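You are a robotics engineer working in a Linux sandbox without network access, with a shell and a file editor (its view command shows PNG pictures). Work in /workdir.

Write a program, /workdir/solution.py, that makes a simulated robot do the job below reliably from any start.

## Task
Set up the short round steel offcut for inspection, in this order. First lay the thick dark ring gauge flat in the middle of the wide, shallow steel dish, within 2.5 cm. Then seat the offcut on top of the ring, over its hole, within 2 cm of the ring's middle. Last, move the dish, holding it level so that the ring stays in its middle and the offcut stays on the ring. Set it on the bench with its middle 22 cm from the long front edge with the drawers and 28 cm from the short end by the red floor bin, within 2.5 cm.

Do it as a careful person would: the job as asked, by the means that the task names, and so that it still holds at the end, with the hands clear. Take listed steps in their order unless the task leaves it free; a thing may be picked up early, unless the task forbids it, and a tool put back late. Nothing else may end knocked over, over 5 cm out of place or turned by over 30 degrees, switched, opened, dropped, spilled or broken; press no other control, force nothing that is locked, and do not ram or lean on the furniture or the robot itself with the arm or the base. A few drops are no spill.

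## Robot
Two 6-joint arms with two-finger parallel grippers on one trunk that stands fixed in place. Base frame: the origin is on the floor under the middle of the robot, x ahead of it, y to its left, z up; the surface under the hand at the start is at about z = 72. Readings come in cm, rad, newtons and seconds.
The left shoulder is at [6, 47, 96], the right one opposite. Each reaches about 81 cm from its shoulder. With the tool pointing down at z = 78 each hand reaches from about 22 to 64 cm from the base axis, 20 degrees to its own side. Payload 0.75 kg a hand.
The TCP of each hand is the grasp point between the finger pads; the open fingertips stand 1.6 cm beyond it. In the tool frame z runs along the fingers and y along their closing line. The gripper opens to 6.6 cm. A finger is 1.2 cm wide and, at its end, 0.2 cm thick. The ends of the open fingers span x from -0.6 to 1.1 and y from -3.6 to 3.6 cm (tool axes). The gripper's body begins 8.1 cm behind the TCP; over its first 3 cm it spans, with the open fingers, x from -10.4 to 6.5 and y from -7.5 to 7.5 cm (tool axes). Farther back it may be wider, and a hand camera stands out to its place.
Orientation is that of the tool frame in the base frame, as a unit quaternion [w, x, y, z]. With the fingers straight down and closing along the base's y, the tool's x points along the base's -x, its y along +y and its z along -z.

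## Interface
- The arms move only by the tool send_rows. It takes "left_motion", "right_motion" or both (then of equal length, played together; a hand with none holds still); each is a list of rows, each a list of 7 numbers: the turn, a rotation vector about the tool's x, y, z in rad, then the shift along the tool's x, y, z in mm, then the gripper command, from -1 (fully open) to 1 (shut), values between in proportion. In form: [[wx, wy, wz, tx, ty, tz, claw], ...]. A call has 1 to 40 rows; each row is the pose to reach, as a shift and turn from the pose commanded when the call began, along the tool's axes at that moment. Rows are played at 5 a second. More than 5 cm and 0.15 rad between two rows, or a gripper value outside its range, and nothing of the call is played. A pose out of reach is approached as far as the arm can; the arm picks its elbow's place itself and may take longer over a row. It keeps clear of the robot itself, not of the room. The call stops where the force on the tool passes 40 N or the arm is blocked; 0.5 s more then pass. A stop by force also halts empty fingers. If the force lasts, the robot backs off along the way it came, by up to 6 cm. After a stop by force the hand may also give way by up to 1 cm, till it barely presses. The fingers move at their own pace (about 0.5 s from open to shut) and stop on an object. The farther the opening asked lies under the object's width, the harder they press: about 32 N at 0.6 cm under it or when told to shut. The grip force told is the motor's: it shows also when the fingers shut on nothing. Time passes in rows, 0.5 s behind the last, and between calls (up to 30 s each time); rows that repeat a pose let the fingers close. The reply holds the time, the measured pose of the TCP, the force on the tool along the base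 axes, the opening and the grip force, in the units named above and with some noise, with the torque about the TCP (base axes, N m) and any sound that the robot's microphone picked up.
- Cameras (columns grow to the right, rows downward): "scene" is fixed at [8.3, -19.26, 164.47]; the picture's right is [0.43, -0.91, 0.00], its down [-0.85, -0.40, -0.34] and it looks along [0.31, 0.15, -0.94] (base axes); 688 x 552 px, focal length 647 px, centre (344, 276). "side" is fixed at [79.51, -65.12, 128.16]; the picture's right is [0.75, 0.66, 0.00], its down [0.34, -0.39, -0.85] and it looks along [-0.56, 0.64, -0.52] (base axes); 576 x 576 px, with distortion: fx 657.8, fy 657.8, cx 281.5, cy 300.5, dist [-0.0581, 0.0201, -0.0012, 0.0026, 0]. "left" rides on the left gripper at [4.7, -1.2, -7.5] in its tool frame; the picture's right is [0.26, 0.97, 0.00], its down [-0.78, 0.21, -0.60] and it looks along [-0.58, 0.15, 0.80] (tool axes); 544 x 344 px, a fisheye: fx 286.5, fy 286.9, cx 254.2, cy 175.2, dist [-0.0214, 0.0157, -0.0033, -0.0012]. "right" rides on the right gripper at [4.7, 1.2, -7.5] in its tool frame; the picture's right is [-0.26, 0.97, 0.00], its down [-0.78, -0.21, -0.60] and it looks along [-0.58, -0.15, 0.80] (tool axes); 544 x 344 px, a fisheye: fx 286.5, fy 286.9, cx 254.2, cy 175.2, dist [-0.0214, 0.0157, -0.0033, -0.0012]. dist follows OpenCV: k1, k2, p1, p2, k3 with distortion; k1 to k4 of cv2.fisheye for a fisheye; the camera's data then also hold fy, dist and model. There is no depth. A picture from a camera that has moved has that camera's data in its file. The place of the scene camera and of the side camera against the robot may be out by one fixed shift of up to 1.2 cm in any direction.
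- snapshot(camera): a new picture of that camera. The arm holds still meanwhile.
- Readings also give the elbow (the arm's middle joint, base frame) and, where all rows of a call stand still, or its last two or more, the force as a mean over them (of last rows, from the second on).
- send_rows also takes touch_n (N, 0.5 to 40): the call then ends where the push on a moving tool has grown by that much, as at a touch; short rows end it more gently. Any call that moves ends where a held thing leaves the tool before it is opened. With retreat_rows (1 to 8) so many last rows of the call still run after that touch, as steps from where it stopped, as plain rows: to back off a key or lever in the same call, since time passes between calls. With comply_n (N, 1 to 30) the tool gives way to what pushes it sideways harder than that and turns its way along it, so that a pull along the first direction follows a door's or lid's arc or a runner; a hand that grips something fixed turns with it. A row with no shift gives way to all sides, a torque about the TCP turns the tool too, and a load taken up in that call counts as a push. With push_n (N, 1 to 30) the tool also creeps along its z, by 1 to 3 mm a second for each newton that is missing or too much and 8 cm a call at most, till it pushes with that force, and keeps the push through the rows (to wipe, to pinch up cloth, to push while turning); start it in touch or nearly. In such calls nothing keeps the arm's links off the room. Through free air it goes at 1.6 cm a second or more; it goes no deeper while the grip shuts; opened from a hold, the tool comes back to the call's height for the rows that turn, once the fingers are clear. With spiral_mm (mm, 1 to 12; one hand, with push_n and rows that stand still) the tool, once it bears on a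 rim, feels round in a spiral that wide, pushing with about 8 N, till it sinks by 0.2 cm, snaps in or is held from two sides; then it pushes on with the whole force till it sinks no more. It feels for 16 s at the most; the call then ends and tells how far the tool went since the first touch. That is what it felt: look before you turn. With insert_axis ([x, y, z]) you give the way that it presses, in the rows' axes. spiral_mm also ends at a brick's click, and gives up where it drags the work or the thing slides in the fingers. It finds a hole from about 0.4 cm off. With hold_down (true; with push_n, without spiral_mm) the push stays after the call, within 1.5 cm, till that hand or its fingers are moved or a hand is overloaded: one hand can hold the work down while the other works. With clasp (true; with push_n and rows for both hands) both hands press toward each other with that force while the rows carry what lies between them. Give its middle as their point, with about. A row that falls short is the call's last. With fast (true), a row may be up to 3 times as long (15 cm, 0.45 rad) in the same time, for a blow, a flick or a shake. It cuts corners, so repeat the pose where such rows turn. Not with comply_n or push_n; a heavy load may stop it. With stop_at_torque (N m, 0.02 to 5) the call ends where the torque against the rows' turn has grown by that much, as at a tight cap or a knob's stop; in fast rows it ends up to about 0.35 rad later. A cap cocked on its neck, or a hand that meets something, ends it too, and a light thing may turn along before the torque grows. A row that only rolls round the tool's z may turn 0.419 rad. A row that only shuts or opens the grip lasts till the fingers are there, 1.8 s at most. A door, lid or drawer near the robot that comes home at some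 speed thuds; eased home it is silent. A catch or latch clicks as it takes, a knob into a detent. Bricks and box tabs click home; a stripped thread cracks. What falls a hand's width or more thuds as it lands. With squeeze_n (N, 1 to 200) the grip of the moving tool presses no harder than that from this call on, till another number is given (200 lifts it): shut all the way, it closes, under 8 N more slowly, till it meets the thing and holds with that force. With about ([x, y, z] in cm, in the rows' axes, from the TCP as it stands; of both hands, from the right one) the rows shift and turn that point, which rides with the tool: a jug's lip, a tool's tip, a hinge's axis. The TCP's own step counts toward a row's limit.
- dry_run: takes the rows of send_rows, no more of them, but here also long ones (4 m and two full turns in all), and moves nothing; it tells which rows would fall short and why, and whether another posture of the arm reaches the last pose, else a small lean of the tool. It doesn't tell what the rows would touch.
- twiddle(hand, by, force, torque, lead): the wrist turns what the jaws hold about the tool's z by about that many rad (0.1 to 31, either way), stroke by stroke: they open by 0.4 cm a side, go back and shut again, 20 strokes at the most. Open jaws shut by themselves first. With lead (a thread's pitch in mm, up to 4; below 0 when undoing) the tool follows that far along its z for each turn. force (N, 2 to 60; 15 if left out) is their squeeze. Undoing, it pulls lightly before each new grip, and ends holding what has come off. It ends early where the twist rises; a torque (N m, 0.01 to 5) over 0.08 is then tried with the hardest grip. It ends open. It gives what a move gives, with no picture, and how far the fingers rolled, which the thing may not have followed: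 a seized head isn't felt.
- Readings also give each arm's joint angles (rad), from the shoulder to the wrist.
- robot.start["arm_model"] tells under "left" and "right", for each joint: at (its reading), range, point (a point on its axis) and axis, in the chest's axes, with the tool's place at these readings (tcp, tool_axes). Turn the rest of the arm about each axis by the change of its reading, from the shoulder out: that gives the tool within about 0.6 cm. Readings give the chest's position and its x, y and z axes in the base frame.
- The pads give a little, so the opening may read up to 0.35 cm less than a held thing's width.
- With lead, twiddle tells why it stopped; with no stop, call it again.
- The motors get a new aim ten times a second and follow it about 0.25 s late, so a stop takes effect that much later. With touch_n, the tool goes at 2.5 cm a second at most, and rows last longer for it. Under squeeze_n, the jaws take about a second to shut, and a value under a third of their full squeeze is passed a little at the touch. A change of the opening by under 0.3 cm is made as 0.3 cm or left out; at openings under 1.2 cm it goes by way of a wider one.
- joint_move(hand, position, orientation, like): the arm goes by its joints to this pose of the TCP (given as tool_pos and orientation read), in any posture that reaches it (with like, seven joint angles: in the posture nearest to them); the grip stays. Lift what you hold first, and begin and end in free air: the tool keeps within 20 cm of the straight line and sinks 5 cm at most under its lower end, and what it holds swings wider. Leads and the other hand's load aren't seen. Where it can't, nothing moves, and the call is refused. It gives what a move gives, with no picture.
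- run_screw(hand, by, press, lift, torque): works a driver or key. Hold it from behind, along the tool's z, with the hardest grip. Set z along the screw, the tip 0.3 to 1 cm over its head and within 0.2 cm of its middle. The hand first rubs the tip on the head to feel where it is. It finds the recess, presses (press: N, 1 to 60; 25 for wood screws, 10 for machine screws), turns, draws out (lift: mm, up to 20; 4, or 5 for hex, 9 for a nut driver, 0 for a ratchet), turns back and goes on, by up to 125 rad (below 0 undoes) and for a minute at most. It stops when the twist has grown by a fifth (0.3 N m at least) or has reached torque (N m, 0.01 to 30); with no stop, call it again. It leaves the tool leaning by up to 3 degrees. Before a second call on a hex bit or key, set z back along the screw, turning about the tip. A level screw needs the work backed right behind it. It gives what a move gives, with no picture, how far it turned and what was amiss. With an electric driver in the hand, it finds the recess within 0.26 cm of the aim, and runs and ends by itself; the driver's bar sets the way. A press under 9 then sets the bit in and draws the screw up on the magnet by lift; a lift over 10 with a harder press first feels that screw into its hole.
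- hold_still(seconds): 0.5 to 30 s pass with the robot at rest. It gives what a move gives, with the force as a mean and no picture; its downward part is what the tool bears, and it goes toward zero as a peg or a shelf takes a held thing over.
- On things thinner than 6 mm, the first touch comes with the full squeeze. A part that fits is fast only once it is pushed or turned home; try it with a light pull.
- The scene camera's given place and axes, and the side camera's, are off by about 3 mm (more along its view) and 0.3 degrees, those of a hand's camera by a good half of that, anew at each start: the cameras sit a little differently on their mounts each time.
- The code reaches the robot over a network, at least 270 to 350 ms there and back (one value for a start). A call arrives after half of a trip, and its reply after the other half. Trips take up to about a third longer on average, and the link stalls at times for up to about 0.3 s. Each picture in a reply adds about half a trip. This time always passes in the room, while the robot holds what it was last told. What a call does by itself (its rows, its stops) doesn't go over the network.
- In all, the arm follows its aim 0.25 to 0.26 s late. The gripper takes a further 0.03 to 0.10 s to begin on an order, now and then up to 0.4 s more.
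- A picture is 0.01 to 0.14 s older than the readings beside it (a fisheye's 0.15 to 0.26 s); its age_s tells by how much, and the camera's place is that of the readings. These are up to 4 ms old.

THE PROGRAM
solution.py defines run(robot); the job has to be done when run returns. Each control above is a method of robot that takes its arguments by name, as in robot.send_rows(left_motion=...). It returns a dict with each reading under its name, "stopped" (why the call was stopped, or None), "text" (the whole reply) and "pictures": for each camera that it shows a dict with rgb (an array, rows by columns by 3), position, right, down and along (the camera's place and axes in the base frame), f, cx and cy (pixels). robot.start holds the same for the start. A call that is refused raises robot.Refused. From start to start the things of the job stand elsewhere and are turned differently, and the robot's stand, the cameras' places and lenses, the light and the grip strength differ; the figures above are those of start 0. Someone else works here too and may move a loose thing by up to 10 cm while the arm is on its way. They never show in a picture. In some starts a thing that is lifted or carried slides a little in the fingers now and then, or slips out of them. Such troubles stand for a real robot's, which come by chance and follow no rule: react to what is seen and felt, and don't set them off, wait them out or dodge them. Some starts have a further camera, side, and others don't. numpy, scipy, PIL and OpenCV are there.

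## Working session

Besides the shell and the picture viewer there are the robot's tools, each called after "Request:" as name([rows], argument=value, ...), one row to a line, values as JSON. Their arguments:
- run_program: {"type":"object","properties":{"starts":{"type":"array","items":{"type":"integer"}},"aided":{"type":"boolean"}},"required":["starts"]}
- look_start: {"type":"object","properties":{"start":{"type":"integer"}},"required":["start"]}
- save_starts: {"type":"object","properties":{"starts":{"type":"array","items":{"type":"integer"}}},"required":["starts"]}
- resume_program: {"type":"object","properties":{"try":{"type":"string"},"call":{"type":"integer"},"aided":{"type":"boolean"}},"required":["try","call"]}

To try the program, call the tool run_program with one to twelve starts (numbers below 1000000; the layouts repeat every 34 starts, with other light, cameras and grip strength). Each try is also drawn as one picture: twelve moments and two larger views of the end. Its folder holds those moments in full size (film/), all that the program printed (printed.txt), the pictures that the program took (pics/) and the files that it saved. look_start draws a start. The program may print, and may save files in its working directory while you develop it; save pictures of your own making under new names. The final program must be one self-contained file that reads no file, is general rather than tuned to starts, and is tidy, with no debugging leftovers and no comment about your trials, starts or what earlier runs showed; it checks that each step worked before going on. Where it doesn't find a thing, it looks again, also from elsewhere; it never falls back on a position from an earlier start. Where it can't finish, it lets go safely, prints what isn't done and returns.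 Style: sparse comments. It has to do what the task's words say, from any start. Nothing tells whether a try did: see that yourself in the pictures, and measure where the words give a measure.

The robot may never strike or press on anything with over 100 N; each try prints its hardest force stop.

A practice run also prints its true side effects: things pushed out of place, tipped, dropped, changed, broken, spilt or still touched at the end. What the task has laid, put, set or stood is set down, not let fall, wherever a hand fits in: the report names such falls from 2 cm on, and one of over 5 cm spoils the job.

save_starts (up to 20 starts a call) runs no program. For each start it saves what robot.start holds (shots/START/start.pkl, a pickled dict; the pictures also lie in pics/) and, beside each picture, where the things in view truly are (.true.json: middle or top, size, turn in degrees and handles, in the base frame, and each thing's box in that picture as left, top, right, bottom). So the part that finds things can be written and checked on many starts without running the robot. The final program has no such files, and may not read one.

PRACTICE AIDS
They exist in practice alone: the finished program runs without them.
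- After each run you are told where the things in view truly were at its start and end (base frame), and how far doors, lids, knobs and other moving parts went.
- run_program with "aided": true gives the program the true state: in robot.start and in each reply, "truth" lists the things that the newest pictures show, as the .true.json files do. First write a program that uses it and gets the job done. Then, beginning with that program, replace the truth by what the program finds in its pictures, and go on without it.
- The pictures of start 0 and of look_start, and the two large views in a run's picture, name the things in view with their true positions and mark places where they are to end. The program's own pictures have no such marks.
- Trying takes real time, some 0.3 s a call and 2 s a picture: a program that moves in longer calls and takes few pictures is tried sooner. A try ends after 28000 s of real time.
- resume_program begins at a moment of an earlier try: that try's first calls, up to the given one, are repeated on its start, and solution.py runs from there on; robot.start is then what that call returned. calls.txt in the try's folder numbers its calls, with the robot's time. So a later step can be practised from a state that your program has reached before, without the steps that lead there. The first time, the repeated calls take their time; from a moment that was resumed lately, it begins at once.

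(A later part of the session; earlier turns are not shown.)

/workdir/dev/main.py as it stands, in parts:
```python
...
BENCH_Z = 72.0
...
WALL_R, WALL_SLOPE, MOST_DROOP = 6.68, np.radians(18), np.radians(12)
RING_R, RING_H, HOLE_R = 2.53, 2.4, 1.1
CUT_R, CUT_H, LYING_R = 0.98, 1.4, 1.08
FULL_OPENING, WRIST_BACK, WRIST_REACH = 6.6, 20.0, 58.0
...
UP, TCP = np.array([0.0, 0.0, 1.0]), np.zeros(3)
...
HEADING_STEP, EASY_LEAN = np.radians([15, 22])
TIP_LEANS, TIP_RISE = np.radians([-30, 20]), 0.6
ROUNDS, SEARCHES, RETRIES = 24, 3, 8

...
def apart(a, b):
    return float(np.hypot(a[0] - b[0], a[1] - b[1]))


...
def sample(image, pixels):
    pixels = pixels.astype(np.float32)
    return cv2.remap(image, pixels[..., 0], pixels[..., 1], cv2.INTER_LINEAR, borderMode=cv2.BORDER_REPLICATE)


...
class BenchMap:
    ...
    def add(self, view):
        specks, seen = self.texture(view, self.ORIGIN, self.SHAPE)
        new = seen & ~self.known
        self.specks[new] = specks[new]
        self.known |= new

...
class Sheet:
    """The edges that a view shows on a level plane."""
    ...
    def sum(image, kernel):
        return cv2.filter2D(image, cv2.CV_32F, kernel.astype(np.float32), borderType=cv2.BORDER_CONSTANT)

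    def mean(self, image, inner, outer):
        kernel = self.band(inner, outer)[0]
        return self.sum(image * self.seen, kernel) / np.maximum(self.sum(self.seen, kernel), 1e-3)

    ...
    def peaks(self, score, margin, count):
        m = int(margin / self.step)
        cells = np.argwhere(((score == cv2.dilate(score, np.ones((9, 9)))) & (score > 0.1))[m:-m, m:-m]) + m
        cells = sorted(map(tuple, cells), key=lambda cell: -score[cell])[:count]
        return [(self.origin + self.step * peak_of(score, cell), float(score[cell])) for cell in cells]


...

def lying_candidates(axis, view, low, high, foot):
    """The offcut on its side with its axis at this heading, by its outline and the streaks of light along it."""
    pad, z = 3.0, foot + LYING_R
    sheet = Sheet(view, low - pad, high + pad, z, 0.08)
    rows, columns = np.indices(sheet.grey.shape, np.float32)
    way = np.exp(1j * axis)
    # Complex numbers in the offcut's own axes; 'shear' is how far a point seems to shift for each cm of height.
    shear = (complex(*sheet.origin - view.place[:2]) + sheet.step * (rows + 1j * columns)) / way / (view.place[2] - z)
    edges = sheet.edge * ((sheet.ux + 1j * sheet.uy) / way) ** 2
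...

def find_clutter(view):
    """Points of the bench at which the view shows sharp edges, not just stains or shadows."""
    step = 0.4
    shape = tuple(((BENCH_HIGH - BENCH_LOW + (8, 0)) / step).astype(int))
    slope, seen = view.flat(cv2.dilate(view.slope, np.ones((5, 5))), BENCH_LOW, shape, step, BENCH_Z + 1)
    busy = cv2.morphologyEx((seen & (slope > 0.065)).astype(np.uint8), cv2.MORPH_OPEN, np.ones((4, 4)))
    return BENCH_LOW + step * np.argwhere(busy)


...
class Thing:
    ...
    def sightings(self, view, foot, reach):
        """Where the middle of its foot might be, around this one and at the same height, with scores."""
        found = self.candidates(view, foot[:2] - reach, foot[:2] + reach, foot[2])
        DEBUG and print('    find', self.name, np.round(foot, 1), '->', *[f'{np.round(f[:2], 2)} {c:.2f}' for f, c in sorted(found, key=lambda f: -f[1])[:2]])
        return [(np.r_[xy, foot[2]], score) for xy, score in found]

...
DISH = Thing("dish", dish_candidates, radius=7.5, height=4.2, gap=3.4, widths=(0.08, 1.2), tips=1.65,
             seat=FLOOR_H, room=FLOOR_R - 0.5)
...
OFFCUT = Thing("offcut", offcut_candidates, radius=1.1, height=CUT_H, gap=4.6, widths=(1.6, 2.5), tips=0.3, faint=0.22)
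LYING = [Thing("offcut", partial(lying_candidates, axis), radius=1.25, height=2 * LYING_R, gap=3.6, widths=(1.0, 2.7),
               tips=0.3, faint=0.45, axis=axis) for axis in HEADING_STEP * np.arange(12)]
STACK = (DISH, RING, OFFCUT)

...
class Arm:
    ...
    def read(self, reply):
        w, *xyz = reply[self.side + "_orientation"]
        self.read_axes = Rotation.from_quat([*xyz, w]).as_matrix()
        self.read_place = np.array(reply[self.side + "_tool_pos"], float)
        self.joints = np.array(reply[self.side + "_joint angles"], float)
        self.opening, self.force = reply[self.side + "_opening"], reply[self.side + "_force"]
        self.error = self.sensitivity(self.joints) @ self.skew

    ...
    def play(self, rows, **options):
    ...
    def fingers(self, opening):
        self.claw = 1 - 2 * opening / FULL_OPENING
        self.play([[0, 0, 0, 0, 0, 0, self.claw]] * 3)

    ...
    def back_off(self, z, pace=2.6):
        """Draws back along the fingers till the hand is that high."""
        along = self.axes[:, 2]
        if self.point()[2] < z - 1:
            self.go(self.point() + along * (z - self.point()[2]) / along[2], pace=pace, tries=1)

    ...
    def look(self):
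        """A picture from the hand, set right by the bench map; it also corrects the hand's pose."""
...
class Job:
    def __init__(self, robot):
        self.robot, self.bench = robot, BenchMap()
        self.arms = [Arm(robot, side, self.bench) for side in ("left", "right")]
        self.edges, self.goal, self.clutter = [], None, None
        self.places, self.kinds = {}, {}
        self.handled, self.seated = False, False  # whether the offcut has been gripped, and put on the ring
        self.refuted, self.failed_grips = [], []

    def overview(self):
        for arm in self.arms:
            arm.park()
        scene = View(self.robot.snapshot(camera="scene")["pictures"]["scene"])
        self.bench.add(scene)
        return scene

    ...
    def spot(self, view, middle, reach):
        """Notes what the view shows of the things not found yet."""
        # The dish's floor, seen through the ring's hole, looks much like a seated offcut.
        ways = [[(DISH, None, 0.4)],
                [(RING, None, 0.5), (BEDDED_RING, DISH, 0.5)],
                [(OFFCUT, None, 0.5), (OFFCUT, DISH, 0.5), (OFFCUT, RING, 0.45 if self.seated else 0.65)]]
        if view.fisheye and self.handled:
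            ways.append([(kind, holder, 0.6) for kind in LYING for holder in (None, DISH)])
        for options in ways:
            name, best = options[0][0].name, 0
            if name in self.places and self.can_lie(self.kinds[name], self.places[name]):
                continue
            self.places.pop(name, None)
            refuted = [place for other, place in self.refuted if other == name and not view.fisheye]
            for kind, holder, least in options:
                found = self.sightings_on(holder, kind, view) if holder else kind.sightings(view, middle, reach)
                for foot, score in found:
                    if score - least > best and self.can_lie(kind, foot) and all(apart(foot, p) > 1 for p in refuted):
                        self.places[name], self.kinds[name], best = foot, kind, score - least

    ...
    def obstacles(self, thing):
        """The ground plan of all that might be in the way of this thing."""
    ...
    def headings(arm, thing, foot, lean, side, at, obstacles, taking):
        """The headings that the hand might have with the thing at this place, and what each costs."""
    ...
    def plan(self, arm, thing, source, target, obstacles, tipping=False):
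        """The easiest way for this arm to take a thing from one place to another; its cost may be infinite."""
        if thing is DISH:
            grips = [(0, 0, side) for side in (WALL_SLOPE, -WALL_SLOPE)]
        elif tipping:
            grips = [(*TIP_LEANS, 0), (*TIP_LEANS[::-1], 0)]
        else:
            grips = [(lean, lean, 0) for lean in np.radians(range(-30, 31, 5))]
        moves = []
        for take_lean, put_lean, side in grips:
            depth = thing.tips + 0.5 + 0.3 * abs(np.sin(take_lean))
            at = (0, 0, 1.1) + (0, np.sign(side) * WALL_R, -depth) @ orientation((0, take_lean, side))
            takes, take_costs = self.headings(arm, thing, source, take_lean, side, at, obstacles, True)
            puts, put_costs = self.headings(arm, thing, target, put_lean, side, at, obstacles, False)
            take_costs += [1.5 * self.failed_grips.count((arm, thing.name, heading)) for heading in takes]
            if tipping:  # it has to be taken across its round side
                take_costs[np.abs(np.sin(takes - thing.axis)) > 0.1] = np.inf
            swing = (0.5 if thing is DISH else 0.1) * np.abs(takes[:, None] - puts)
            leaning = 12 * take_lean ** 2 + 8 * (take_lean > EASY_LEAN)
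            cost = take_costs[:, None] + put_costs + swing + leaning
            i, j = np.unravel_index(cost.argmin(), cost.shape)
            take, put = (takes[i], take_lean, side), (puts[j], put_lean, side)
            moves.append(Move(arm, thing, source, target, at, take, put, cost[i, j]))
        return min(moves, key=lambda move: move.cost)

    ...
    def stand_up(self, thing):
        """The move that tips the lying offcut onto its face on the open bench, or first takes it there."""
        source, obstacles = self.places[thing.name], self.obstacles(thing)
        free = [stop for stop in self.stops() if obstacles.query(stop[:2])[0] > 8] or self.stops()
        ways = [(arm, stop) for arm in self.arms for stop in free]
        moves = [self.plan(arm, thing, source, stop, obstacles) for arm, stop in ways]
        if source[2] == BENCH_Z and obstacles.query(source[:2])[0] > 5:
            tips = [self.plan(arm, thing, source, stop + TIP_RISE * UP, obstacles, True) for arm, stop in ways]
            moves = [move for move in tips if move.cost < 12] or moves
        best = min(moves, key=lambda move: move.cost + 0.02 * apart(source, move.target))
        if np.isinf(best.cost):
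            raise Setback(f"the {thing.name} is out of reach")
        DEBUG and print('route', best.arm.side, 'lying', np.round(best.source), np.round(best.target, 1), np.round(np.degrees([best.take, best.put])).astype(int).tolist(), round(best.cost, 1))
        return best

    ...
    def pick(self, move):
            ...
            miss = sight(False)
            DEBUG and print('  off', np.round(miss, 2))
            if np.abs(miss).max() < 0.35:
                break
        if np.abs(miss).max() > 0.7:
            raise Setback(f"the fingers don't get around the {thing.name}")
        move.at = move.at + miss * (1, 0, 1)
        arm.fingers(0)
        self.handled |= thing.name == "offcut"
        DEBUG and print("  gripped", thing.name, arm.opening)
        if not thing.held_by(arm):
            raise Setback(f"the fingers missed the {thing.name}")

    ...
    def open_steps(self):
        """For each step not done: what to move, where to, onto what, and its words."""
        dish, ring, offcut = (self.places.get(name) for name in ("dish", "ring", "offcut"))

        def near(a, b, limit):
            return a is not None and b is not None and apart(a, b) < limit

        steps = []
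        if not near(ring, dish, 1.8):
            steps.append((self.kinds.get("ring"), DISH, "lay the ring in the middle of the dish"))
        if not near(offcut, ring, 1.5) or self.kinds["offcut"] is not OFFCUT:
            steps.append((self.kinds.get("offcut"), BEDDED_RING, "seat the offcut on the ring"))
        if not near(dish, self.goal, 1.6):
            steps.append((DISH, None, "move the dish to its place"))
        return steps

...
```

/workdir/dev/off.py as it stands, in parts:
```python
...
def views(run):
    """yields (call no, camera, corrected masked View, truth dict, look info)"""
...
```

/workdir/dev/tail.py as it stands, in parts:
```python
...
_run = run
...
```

```bash
cd /workdir/dev; cp main.py main_v8a.py; cat lydata.py; echo ------; cat lyeval.py; echo -----; cat falseeval.py; ls -la /tmp/*.pkl
```

```text
import sys,off,numpy as np,main as M,pickle,re,os
out=pickle.load(open('/tmp/ly.pkl','rb')) if os.path.exists('/tmp/ly.pkl') else {}
for run in sys.argv[1:]:
    T={}; shift=None
    for n,cam,v,t,info in off.views(run):
        T.update(t)
        if len([k for k in T if k in('gauge','dish','offcut')])<3: continue
        g=np.array(T['gauge']['centre'])
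        if cam=='scene' and abs(g[2]-74.6)<0.1:
            r=M.BEDDED_RING.find(v,np.r_[g[:2],73.45],3,0.4)
            if r is not None: shift=r[:2]-g[:2]
        o=T['offcut']; c=np.array(o['centre'])
        if cam=='scene' or shift is None or not 85<o['tilt']<95 or min(abs(c[2]-73.1),abs(c[2]-74.5))>0.15 or 1<info['opening']<2.7 or info['opening']<0.8: continue
        foot=np.r_[c[:2]+shift,72 if c[2]<74 else 73.45]; px=v.project(foot+M.UP)
        if not(15<px[0]<530 and 15<px[1]<330) or M.apart(v.place,foot)/(v.place[2]-foot[2])>1.3: continue
        d=np.array(T['dish']['centre'])
        out[run,n]=(v,foot,(o['yaw']+90)%180,np.r_[d[:2]+shift,72],np.r_[g[:2]+shift,73.45])
pickle.dump(out,open('/tmp/ly.pkl','wb')); print(len(out))
------
import pickle,numpy as np,main as M,cv2,sys
from multiprocessing import Pool
from PIL import Image
D=pickle.load(open('/tmp/ly.pkl','rb'))
def one(key):
    v,foot,axis,dish,ring=D[key]
    job=M.Job.__new__(M.Job); job.places={'dish':dish,'ring':ring}
    R=[]
    for kind in M.LYING:
        for f,c in kind.sightings(v,np.r_[foot[:2],72],13)+job.sightings_on(M.DISH,kind,v):
            if job.can_lie(kind,f) and M.apart(f,ring)>2.6: R.append((c,round(np.degrees(kind.axis)),f))
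    R.sort(key=lambda r:-r[0])
    true=[r for r in R if M.apart(r[2],foot)<1.2 and r[2][2]==foot[2]][:1]; false=[r for r in R if not(M.apart(r[2],foot)<1.2 and r[2][2]==foot[2])][:1]
    txt=f"{key[0][4:]}:{key[1]} z{foot[2]:.0f} d{np.linalg.norm(v.place-foot):.0f} t{M.apart(v.place,foot)/(v.place[2]-foot[2]):.1f} "+' '.join(f'{c:.2f} da{(a-axis+90)%180-90:.0f} {np.round(f[:2]-foot[:2],1)}' for c,a,f in true)+' | '+' '.join(f'{c:.2f} z{f[2]:.0f} r{M.apart(f,dish):.1f} o{M.apart(f,foot):.1f}' for c,a,f in false)
    def crop(p,label):
        px=v.project(p+M.UP); h=2.5*v.lens['f']/np.linalg.norm(p-v.place); g=np.linspace(-h,h,120)
        im=cv2.remap(v.rgb,(px[0]+g[None]+0*g[:,None]).astype('f4'),(px[1]+g[:,None]+0*g[None]).astype('f4'),cv2.INTER_CUBIC).clip(0,255).astype('u1'); cv2.putText(im,label,(2,11),0,0.4,(255,255,0),1); return im
    return txt,np.vstack([crop(foot,f'{key[0][9:]}:{key[1]} '+(f'{true[0][0]:.2f}' if true else '-')),crop(false[0][2],f'{false[0][0]:.2f}') if false else np.zeros((120,120,3),'u1')])
with Pool(2) as p: out=p.map(one,list(D))
for t,_ in out: print(t)
ims=[i for _,i in out]
while len(ims)%12: ims.append(0*ims[0])
Image.fromarray(np.vstack([np.hstack(ims[i:i+12]) for i in range(0,len(ims),12)])).save('/tmp/ly.png')
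-----
"""true and best false scene scores in logged runs, on the bench only"""
import sys,glob,off,numpy as np,main as M
from multiprocessing import Pool
def one(run):
    V=off.views(run); T={}; out=[]; top=None
    for n,cam,v,t,info in V:
        for k,x in t.items():
            if 'bench top' in x['name']: top=x.get('top') or x.get('centre')
    if top is None: return out
    first=True
    for n,cam,v,t,info in V:
        T={**T,**t}
        if cam!='scene': continue
        if first: first=False; continue
        for key,thing in (('dish',M.DISH),('gauge',M.RING),('offcut',M.OFFCUT)):
            S=thing.sightings(v,np.array([41,-17.5,72]),np.array([27,57.5]))
            c=np.array(T[key]['centre'])
            tr=max([s for f,s in S if M.apart(f,c)<2.8],default=0)
            fa=max([(s,np.round(f[:2]-top[:2]).tolist(),round(M.apart(f,T['dish']['centre']),1)) for f,s in S if M.apart(f,c)>=2.8 and f[0]>top[0]-36.5 and (key=='dish' or M.apart(f,T['dish']['centre'])>6)],default=(0,0,0))
            out.append((run,n,key,c[2],tr,fa))
    return out
runs=[d.split('/')[-1] for p in sys.argv[1:] for d in sorted(glob.glob(f'/workdir/runs/{p}_*'))]
with Pool(2) as p: R=sum(p.map(one,runs),[])
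for key in ('dish','gauge','offcut'):
    r=[x for x in R if x[2]==key]
    print(key,len(r),'lowest true',[(x[0][9:],x[1],x[3].item(),round(float(x[4]),2)) for x in sorted([x for x in r if key=='dish' or x[3]<74],key=lambda x:x[4])[:6]])
    seen=set()
    for x in sorted(r,key=lambda x:-x[5][0]):
        if x[0] in seen: continue
        seen.add(x[0]); print('   false',x[0],x[1],round(x[5][0],2),x[5][1:],'true',round(x[4],2))
        if len(seen)>6: break
-rw-r--r-- 1 agent agent 350668903 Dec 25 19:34 /tmp/bal.pkl
-rw-r--r-- 1 agent agent    252001 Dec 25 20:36 /tmp/bed.pkl
-rw-r--r-- 1 agent agent     16089 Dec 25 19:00 /tmp/dgrip.pkl
-rw-r--r-- 1 agent agent     39883 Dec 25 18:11 /tmp/hole.pkl
-rw-r--r-- 1 agent agent 313324618 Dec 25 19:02 /tmp/ly.pkl
-rw-r--r-- 1 agent agent     14768 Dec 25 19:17 /tmp/slips.pkl
```

```bash
cd /workdir/dev; python3 lyeval.py > /tmp/ly_old.txt; python3 - <<'E'
s=open('main.py').read()
a=s.index('def lying_candidates'); b=s.index('def find_clutter')
new='''def lying_candidates(radius, length, axis, view, low, high, foot):
    """A round thing on its side with its axis at this heading, by its outline and the streaks of light along it."""
    pad, z = radius + 2, foot + radius
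    sheet = Sheet(view, low - pad, high + pad, z, 0.08)
    rows, columns = np.indices(sheet.grey.shape, np.float32)
    way, above = np.exp(1j * axis), view.place[2] - z
    # Complex numbers in the thing's own axes; 'shear' is how far a point seems to shift for each cm of height.
    shear = (complex(*sheet.origin - view.place[:2]) + sheet.step * (rows + 1j * columns)) / way / above
    edges = sheet.edge * ((sheet.ux + 1j * sheet.uy) / way) ** 2
    layers = np.dstack([edges.real, edges.imag, sheet.seen]).astype(np.float32)

    def surface(along, around):
        rise = radius * np.cos(around)
        return (along * length + 1j * radius * np.sin(around) + rise * shear) / (1 - rise / above)

    def fit(marks):
        total, seen = 0, 0
        for point, tangent in marks:
            shift = point * way / sheet.step
            found = sample(layers, np.dstack([columns + shift.imag, rows + shift.real]))
            total -= ((found[..., 0] + 1j * found[..., 1]) * np.conj(tangent) / tangent).real
            seen += found[..., 2]
        return np.maximum(total, 0) / np.maximum(seen, 0.55 * len(marks))

    facing, flank = -np.arctan(shear.imag), np.arccos(radius / above / np.hypot(1, shear.imag))
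    sides = fit([(surface(x, facing + side * flank), 1) for x in np.linspace(-0.4, 0.4, 5) for side in (1, -1)])
    streaks = fit([(surface(x, facing + t), 1) for x in (-0.2, 0, 0.2) for t in (-0.5, -0.25, 0.25, 0.5)])
    rims = [(end, t + np.pi * (end * shear.real < -length / above / 4))
            for end in (0.5, -0.5) for t in np.linspace(-0.9, 0.9, 5)]
    ends = fit([(surface(end, t), surface(end, t + 0.01) - surface(end, t - 0.01)) for end, t in rims])
    grey = np.clip(2.5 - 5 * sheet.mean(sheet.tint, -1, 0.8), 0, 1)
    steep = np.clip(1.25 - 0.5 * np.abs(shear), 0, 1)
    return sheet.peaks((np.cbrt(sides * streaks * ends) * grey * steep).astype(np.float32), pad, 3)


'''
s=s[:a]+new+s[b:]
def rep(a,b):
    global s
    assert s.count(a)==1,(s.count(a),a)
    s=s.replace(a,b)
rep('''LYING = [Thing("offcut", partial(lying_candidates, axis), radius=1.25, height=2 * LYING_R, gap=3.6, widths=(1.0, 2.7),
               tips=0.3, faint=0.45, axis=axis) for axis in HEADING_STEP * np.arange(12)]
''','''LYING = [Thing("offcut", partial(lying_candidates, LYING_R, CUT_H, axis), radius=1.25, height=2 * LYING_R, gap=3.6,
               widths=(1.0, 2.7), tips=0.3, faint=0.45, axis=axis) for axis in HEADING_STEP * np.arange(12)]
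ON_EDGE = [Thing("ring", partial(lying_candidates, RING_R, RING_H, axis), radius=2.8, height=2 * RING_R, gap=5.6,
                 widths=(2.0, 2.9), tips=3.0, faint=0.45, axis=axis) for axis in HEADING_STEP * np.arange(12)]
''')
open('main.py','w').write(s)
E
time python3 lyeval.py > /tmp/ly_new.txt; python3 - <<'E'
import re,numpy as np
for f in ('old','new'):
    t,fa=[],[]
    for l in open('/tmp/ly_%s.txt'%f):
        a,b=l.split('|'); w=a.split(); t.append(float(w[4]) if len(w)>4 else 0); fa.append(float(b.split()[0]) if b.split() else 0)
    t,fa=np.array(t),np.array(fa); print(f,len(t),'true',np.percentile(t,[5,25,50,75]).round(2),'>.6',(t>.6).sum(),'false',np.percentile(fa,[50,90,100]).round(2),'false>.6 & >true',((fa>.6)&(fa>t)).sum())
E
cat > edge_t.py <<'E'
import off,sys,numpy as np,main as M
for n,cam,v,T,info in off.views('031_start80'):
    if n not in (34,37,39,41,43,47,51,3,16): continue
    R=sorted([(round(c,2),round(np.degrees(k.axis)),f[:2].round(1).tolist()) for k in M.ON_EDGE for f,c in k.sightings(v,np.array([42.2,-45.3,73.45]),5.8)],reverse=True)
    print(n,cam,R[:3],[r for r in R if M.apart(r[2],(40.8,-43.5))>1.2][:1],T.get('gauge'))
E
python3 edge_t.py | cut -c1-330
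```

```text
3 scene [(0.33, 90, [46.2, -48.6]), (0.33, 0, [41.6, -48.0]), (0.32, 90, [40.2, -48.3])] [(0.33, 90, [46.2, -48.6])] {'name': 'thread ring gauge', 'centre': [35.2, -30.2, 73.2], 'size': [5.3, 5.0, 2.4], 'yaw': -90.0, 'tilt': 0, 'foot_top_z': [72.0, 74.4]}
34 right [(0.59, 105, [42.4, -43.2]), (0.58, 105, [41.1, -43.3]), (0.51, 90, [41.0, -43.5])] [(0.59, 105, [42.4, -43.2])] {'name': 'thread ring gauge', 'centre': [41.4, -42.9, 75.9], 'size': [5.3, 5.0, 2.4], 'yaw': -172.0, 'tilt': 90, 'foot_top_z': [72.3, 79.5]}
37 scene [(0.66, 105, [40.8, -43.6]), (0.64, 90, [40.7, -43.7]), (0.59, 90, [39.4, -43.8])] [(0.59, 90, [39.4, -43.8])] {'name': 'thread ring gauge', 'centre': [41.4, -42.9, 75.9], 'size': [5.3, 5.0, 2.4], 'yaw': -172.0, 'tilt': 90, 'foot_top_z': [72.3, 79.5]}
39 right [(0.66, 90, [41.1, -43.6]), (0.64, 105, [41.1, -43.5]), (0.59, 120, [40.0, -40.6])] [(0.59, 120, [40.0, -40.6])] {'name': 'thread ring gauge', 'centre': [41.4, -42.9, 75.9], 'size': [5.3, 5.0, 2.4], 'yaw': -172.0, 'tilt': 90, 'foot_top_z': [72.3, 79.5]}
41 right [(0.57, 90, [41.1, -43.7]), (0.55, 105, [40.9, -43.6]), (0.5, 105, [38.8, -44.0])] [(0.5, 105, [38.8, -44.0])] {'name': 'thread ring gauge', 'centre': [41.4, -42.9, 75.9], 'size': [5.3, 5.0, 2.4], 'yaw': -172.0, 'tilt': 90, 'foot_top_z': [72.3, 79.5]}
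43 right [(0.53, 90, [41.0, -43.8]), (0.43, 105, [40.8, -43.7]), (0.37, 90, [45.4, -41.5])] [(0.37, 90, [45.4, -41.5])] {'name': 'thread ring gauge', 'centre': [41.4, -42.9, 75.9], 'size': [5.3, 5.0, 2.4], 'yaw': -172.0, 'tilt': 90, 'foot_top_z': [72.3, 79.5]}
47 right [(0.59, 45, [37.6, -40.7]), (0.54, 60, [37.4, -40.8]), (0.39, 30, [38.2, -40.2])] [(0.59, 45, [37.6, -40.7])] {'name': 'thread ring gauge', 'centre': [41.4, -42.9, 75.9], 'size': [5.3, 5.0, 2.4], 'yaw': -172.0, 'tilt': 90, 'foot_top_z': [72.3, 79.5]}
51 right [(0.43, 150, [41.1, -48.9]), (0.39, 165, [41.3, -49.1]), (0.38, 15, [37.6, -45.0])] [(0.43, 150, [41.1, -48.9])] {'name': 'thread ring gauge', 'centre': [41.4, -42.9, 75.9], 'size': [5.3, 5.0, 2.4], 'yaw': -172.0, 'tilt': 90, 'foot_top_z': [72.3, 79.5]}multiprocessing.pool.RemoteTraceback: 
"""
Traceback (most recent call last):
  File "/workdir/dev/lyeval.py", line 11, in one
    if job.can_lie(kind,f) and M.apart(f,ring)>2.6: R.append((c,round(np.degrees(kind.axis)),f))
       ~~~~~~~~~~~^^^^^^^^
  File "/workdir/dev/main.py", line 758, in can_lie
    return all((foot[:2] - point) @ inward > 0 for point, inward in self.edges)
                                                                    ^^^^^^^^^^
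AttributeError: 'Job' object has no attribute 'edges'
"""

The above exception was the direct cause of the following exception:

Traceback (most recent call last):
  File "/workdir/dev/lyeval.py", line 19, in <module>
    with Pool(2) as p: out=p.map(one,list(D))
                           ~~~~~^^^^^^^^^^^^^
AttributeError: 'Job' object has no attribute 'edges'
multiprocessing.pool.RemoteTraceback: 
"""
Traceback (most recent call last):
  File "/workdir/dev/lyeval.py", line 11, in one
    if job.can_lie(kind,f) and M.apart(f,ring)>2.6: R.append((c,round(np.degrees(kind.axis)),f))
       ~~~~~~~~~~~^^^^^^^^
  File "/workdir/dev/main.py", line 764, in can_lie
    return all((foot[:2] - point) @ inward > 0 for point, inward in self.edges)
                                                                    ^^^^^^^^^^
AttributeError: 'Job' object has no attribute 'edges'
"""

The above exception was the direct cause of the following exception:

Traceback (most recent call last):
  File "/workdir/dev/lyeval.py", line 19, in <module>
    with Pool(2) as p: out=p.map(one,list(D))
                           ~~~~~^^^^^^^^^^^^^
AttributeError: 'Job' object has no attribute 'edges'

real	0m2.326s
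user	0m3.933s
sys	0m0.410s
Traceback (most recent call last):
  File "<stdin>", line 6, in <module>
IndexError: index -1 is out of bounds for axis 0 with size 0
```

```bash
cd /workdir/dev; sed -i "s/job.places={'dish':dish,'ring':ring}/job.places={'dish':dish,'ring':ring}; job.edges=[]/" lyeval.py; cp main.py /tmp/main_new.py; cp main_v8a.py main.py; python3 lyeval.py > /tmp/ly_old.txt; cp /tmp/main_new.py main.py; python3 lyeval.py > /tmp/ly_new.txt; cat > lycmp.py <<'E'
import re,numpy as np
for f in ('old','new'):
    t,fa=[],[]
    for l in open('/tmp/ly_%s.txt'%f):
        a,b=l.split('|'); w=a.split(); t.append(float(w[4]) if len(w)>4 else 0); fa.append(float(b.split()[0]) if b.split() else 0)
    t,fa=np.array(t),np.array(fa); print(f,len(t),'true',np.percentile(t,[5,25,50,75]).round(2),'>.6',(t>.6).sum(),'false',np.percentile(fa,[50,90,100]).round(2),'false>.6 & >true',((fa>.6)&(fa>t)).sum())
E
python3 lycmp.py
python3 - <<'E'
s=open('main.py').read()
def rep(a,b):
    global s
    assert s.count(a)==1,(s.count(a),a)
    s=s.replace(a,b)
rep('''TIP_LEANS, TIP_RISE = np.radians([-30, 20]), 0.6
ROUNDS, SEARCHES, RETRIES = 24, 3, 8''','''TIP_LEANS, TIP_SIDE, TIP_RISE = np.radians([-30, 20]), np.radians(38), 0.6
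ROUNDS, SEARCHES, RETRIES = 32, 3, 12''')
rep('''radius=2.8, height=2 * RING_R, gap=5.6,
                 widths=(2.0, 2.9), tips=3.0, faint=0.45, axis=axis) for axis in HEADING_STEP * np.arange(12)]''','''radius=2.8, height=2 * RING_R,
                 gap=FULL_OPENING, widths=(2.0, 2.9), tips=3.0, axis=axis) for axis in HEADING_STEP * np.arange(12)]''')
rep('''        self.handled, self.seated = False, False  # whether the offcut has been gripped, and put on the ring
''','''        self.handled, self.seated = set(), False  # what has been gripped; whether the offcut was put on the ring
''')
rep('''        if view.fisheye and self.handled:
''','''        if "ring" in self.handled:
            ways.insert(2, [(kind, holder, 0.6) for kind in ON_EDGE for holder in (None, DISH)])
        if "offcut" in self.handled and view.fisheye:
''')
rep('''        self.handled |= thing.name == "offcut"
''','''        self.handled.add(thing.name)
''')
rep('''            grips = [(0, 0, side) for side in (WALL_SLOPE, -WALL_SLOPE)]
        elif tipping:
            grips = [(*TIP_LEANS, 0), (*TIP_LEANS[::-1], 0)]
        else:
            grips = [(lean, lean, 0) for lean in np.radians(range(-30, 31, 5))]
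        moves = []
        for take_lean, put_lean, side in grips:
''','''            grips = [(0, side, 0, side) for side in (WALL_SLOPE, -WALL_SLOPE)]
        elif not tipping:
            grips = [(lean, 0, lean, 0) for lean in np.radians(range(-30, 31, 5))]
        elif thing.name == "ring":
            grips = [(lean, 0, lean, side) for lean in np.radians([-15, 0, 15]) for side in (TIP_SIDE, -TIP_SIDE)]
        else:
            grips = [(a, 0, b, 0) for a, b in (TIP_LEANS, TIP_LEANS[::-1])]
        moves = []
        for take_lean, side, put_lean, put_side in grips:
''')
rep('''self.headings(arm, thing, target, put_lean, side, at, obstacles, False)''','''self.headings(arm, thing, target, put_lean, put_side, at, obstacles, False)''')
rep('''            if tipping:  # it has to be taken across its round side
                take_costs[np.abs(np.sin(takes - thing.axis)) > 0.1] = np.inf
''','''            if tipping:  # the ring has to be taken by its faces, the offcut by its round side
                take_costs[np.abs(np.sin(takes - thing.axis + (thing.name == "ring") * np.pi / 2)) > 0.1] = np.inf
''')
rep('''(puts[j], put_lean, side)''','''(puts[j], put_lean, put_side)''')
rep('''        """The move that tips the lying offcut onto its face on the open bench, or first takes it there."""''','''        """The move that tips a thing from its side onto its face on the open bench, or first takes it there."""''')
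rep('''        moves = [self.plan(arm, thing, source, stop, obstacles) for arm, stop in ways]
        if source[2] == BENCH_Z and obstacles.query(source[:2])[0] > 5:
            tips = [self.plan(arm, thing, source, stop + TIP_RISE * UP, obstacles, True) for arm, stop in ways]
            moves = [move for move in tips if move.cost < 12] or moves
''','''        moves = [self.plan(arm, thing, source, stop + TIP_RISE * UP, obstacles, True) for arm, stop in ways]
        cramped = source[2] > BENCH_Z or obstacles.query(source[:2])[0] < 5 or min(move.cost for move in moves) > 12
        if thing.name == "offcut" and cramped:
            moves = [self.plan(arm, thing, source, stop, obstacles) for arm, stop in ways]
''')
rep('''        if not near(ring, dish, 1.8):
''','''        if not near(ring, dish, 1.8) or self.kinds["ring"] in ON_EDGE:
''')
open('main.py','w').write(s)
E
cat > exp_f.py <<'E'
def experiment(R):
    global SEARCHES
    import zlib
    seed = zlib.crc32(R.start['pictures']['scene']['rgb'].tobytes()); rnd = np.random.default_rng(seed)
    convey, steps, state, jobs = Job.convey, Job.open_steps, dict(n=0), []
    def convey2(self, move, place, angles):
        if move.thing.axis is not None or place is move.source or place[2] < 73: return convey(self, move, place, angles)
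        arm, dish = move.arm, self.places['dish']; start = arm.point(move.at)
        a = np.arctan2(*(start - dish)[1::-1]) if apart(start, dish) > 9 else rnd.uniform(0, 6.28)
        out = np.array([np.cos(a), np.sin(a), 0]); d = rnd.uniform(*DROP); moving = rnd.random() < 0.5
        p = np.r_[(dish + (d + 2.4 * moving) * out)[:2], 74]
        room, DISH.__dict__['room'] = DISH.room, 0
        try: convey(self, move, p, angles)
        finally: DISH.__dict__['room'] = room
        if moving:
            step = -12 * out @ arm.axes
            try: arm.play([[0, 0, 0, *(k * step), 1 if k < 2 else -1] for k in range(1, 6)])
            except Setback: pass
        arm.fingers(FULL_OPENING); state['n'] += 1
        arm.back_off(BENCH_Z + 10, pace=1.0); arm.look()
        print('drop %.1f' % d, 'moving' * moving, '-> dist %.1f z %.1f tilt %d' % (apart(R.T['gauge'][0], R.T['dish'][0]), R.T['gauge'][0][2], R.T['gauge'][1]))
        move.arm.claw = -1; state['dropped'] = True
        raise Dropped()
    class Dropped(Exception): pass
    def steps2(self):
        return [(self.kinds.get('ring'), DISH, 'lay')] if state['n'] < DROPS or self.kinds.get('ring') in ON_EDGE else []
    Job.convey, Job.open_steps = convey2, steps2
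    note = R.note
    def note2(o):
        for t in o.get('truth', []):
            if t['name'].endswith('gauge'): R.ring = t
        return note(o)
    R.note = note2; note2(R.start)
    if TRUTH_FED:
        def cands(axis, view, low, high, foot):
            t = R.ring
            if t['tilt'] < 75 or abs(np.sin(axis - np.radians(t['yaw'] + 90))) > np.sin(np.radians(7.6)) or abs(t['centre'][2] - 2.5 - foot) > 0.6: return []
            xy = np.array(t['centre'][:2]) + jobs[0].places['dish'][:2] - R.T['dish'][0][:2]
            return [(xy, 0.9)] if (xy > low).all() and (xy < high).all() else []
        ON_EDGE[:] = [replace(k, candidates=partial(cands, k.axis)) for k in ON_EDGE]
    adv = Job.advance; SEARCHES = 1
    def advance(self):
        jobs[:] = [self]
        if self.goal is None: self.overview(); self.goal = np.array([40.0, 9, 72])
        try: more = adv(self)
        except Dropped: return True
        print('moved', R.ring['centre'], R.ring['tilt'])
        return more
    Job.advance = advance
    _run(R)
TRUTH_FED, DROPS, DROP = True, 5, (4.8, 8.5)
E
cat main.py tail.py exp_f.py > ../solution.py
```

```text
old 54 true [0.   0.4  0.57 0.73] >.6 25 false [0.44 0.53 0.55] false>.6 & >true 0
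new 54 true [0.   0.41 0.57 0.73] >.6 26 false [0.44 0.53 0.57] false>.6 & >true 0
```

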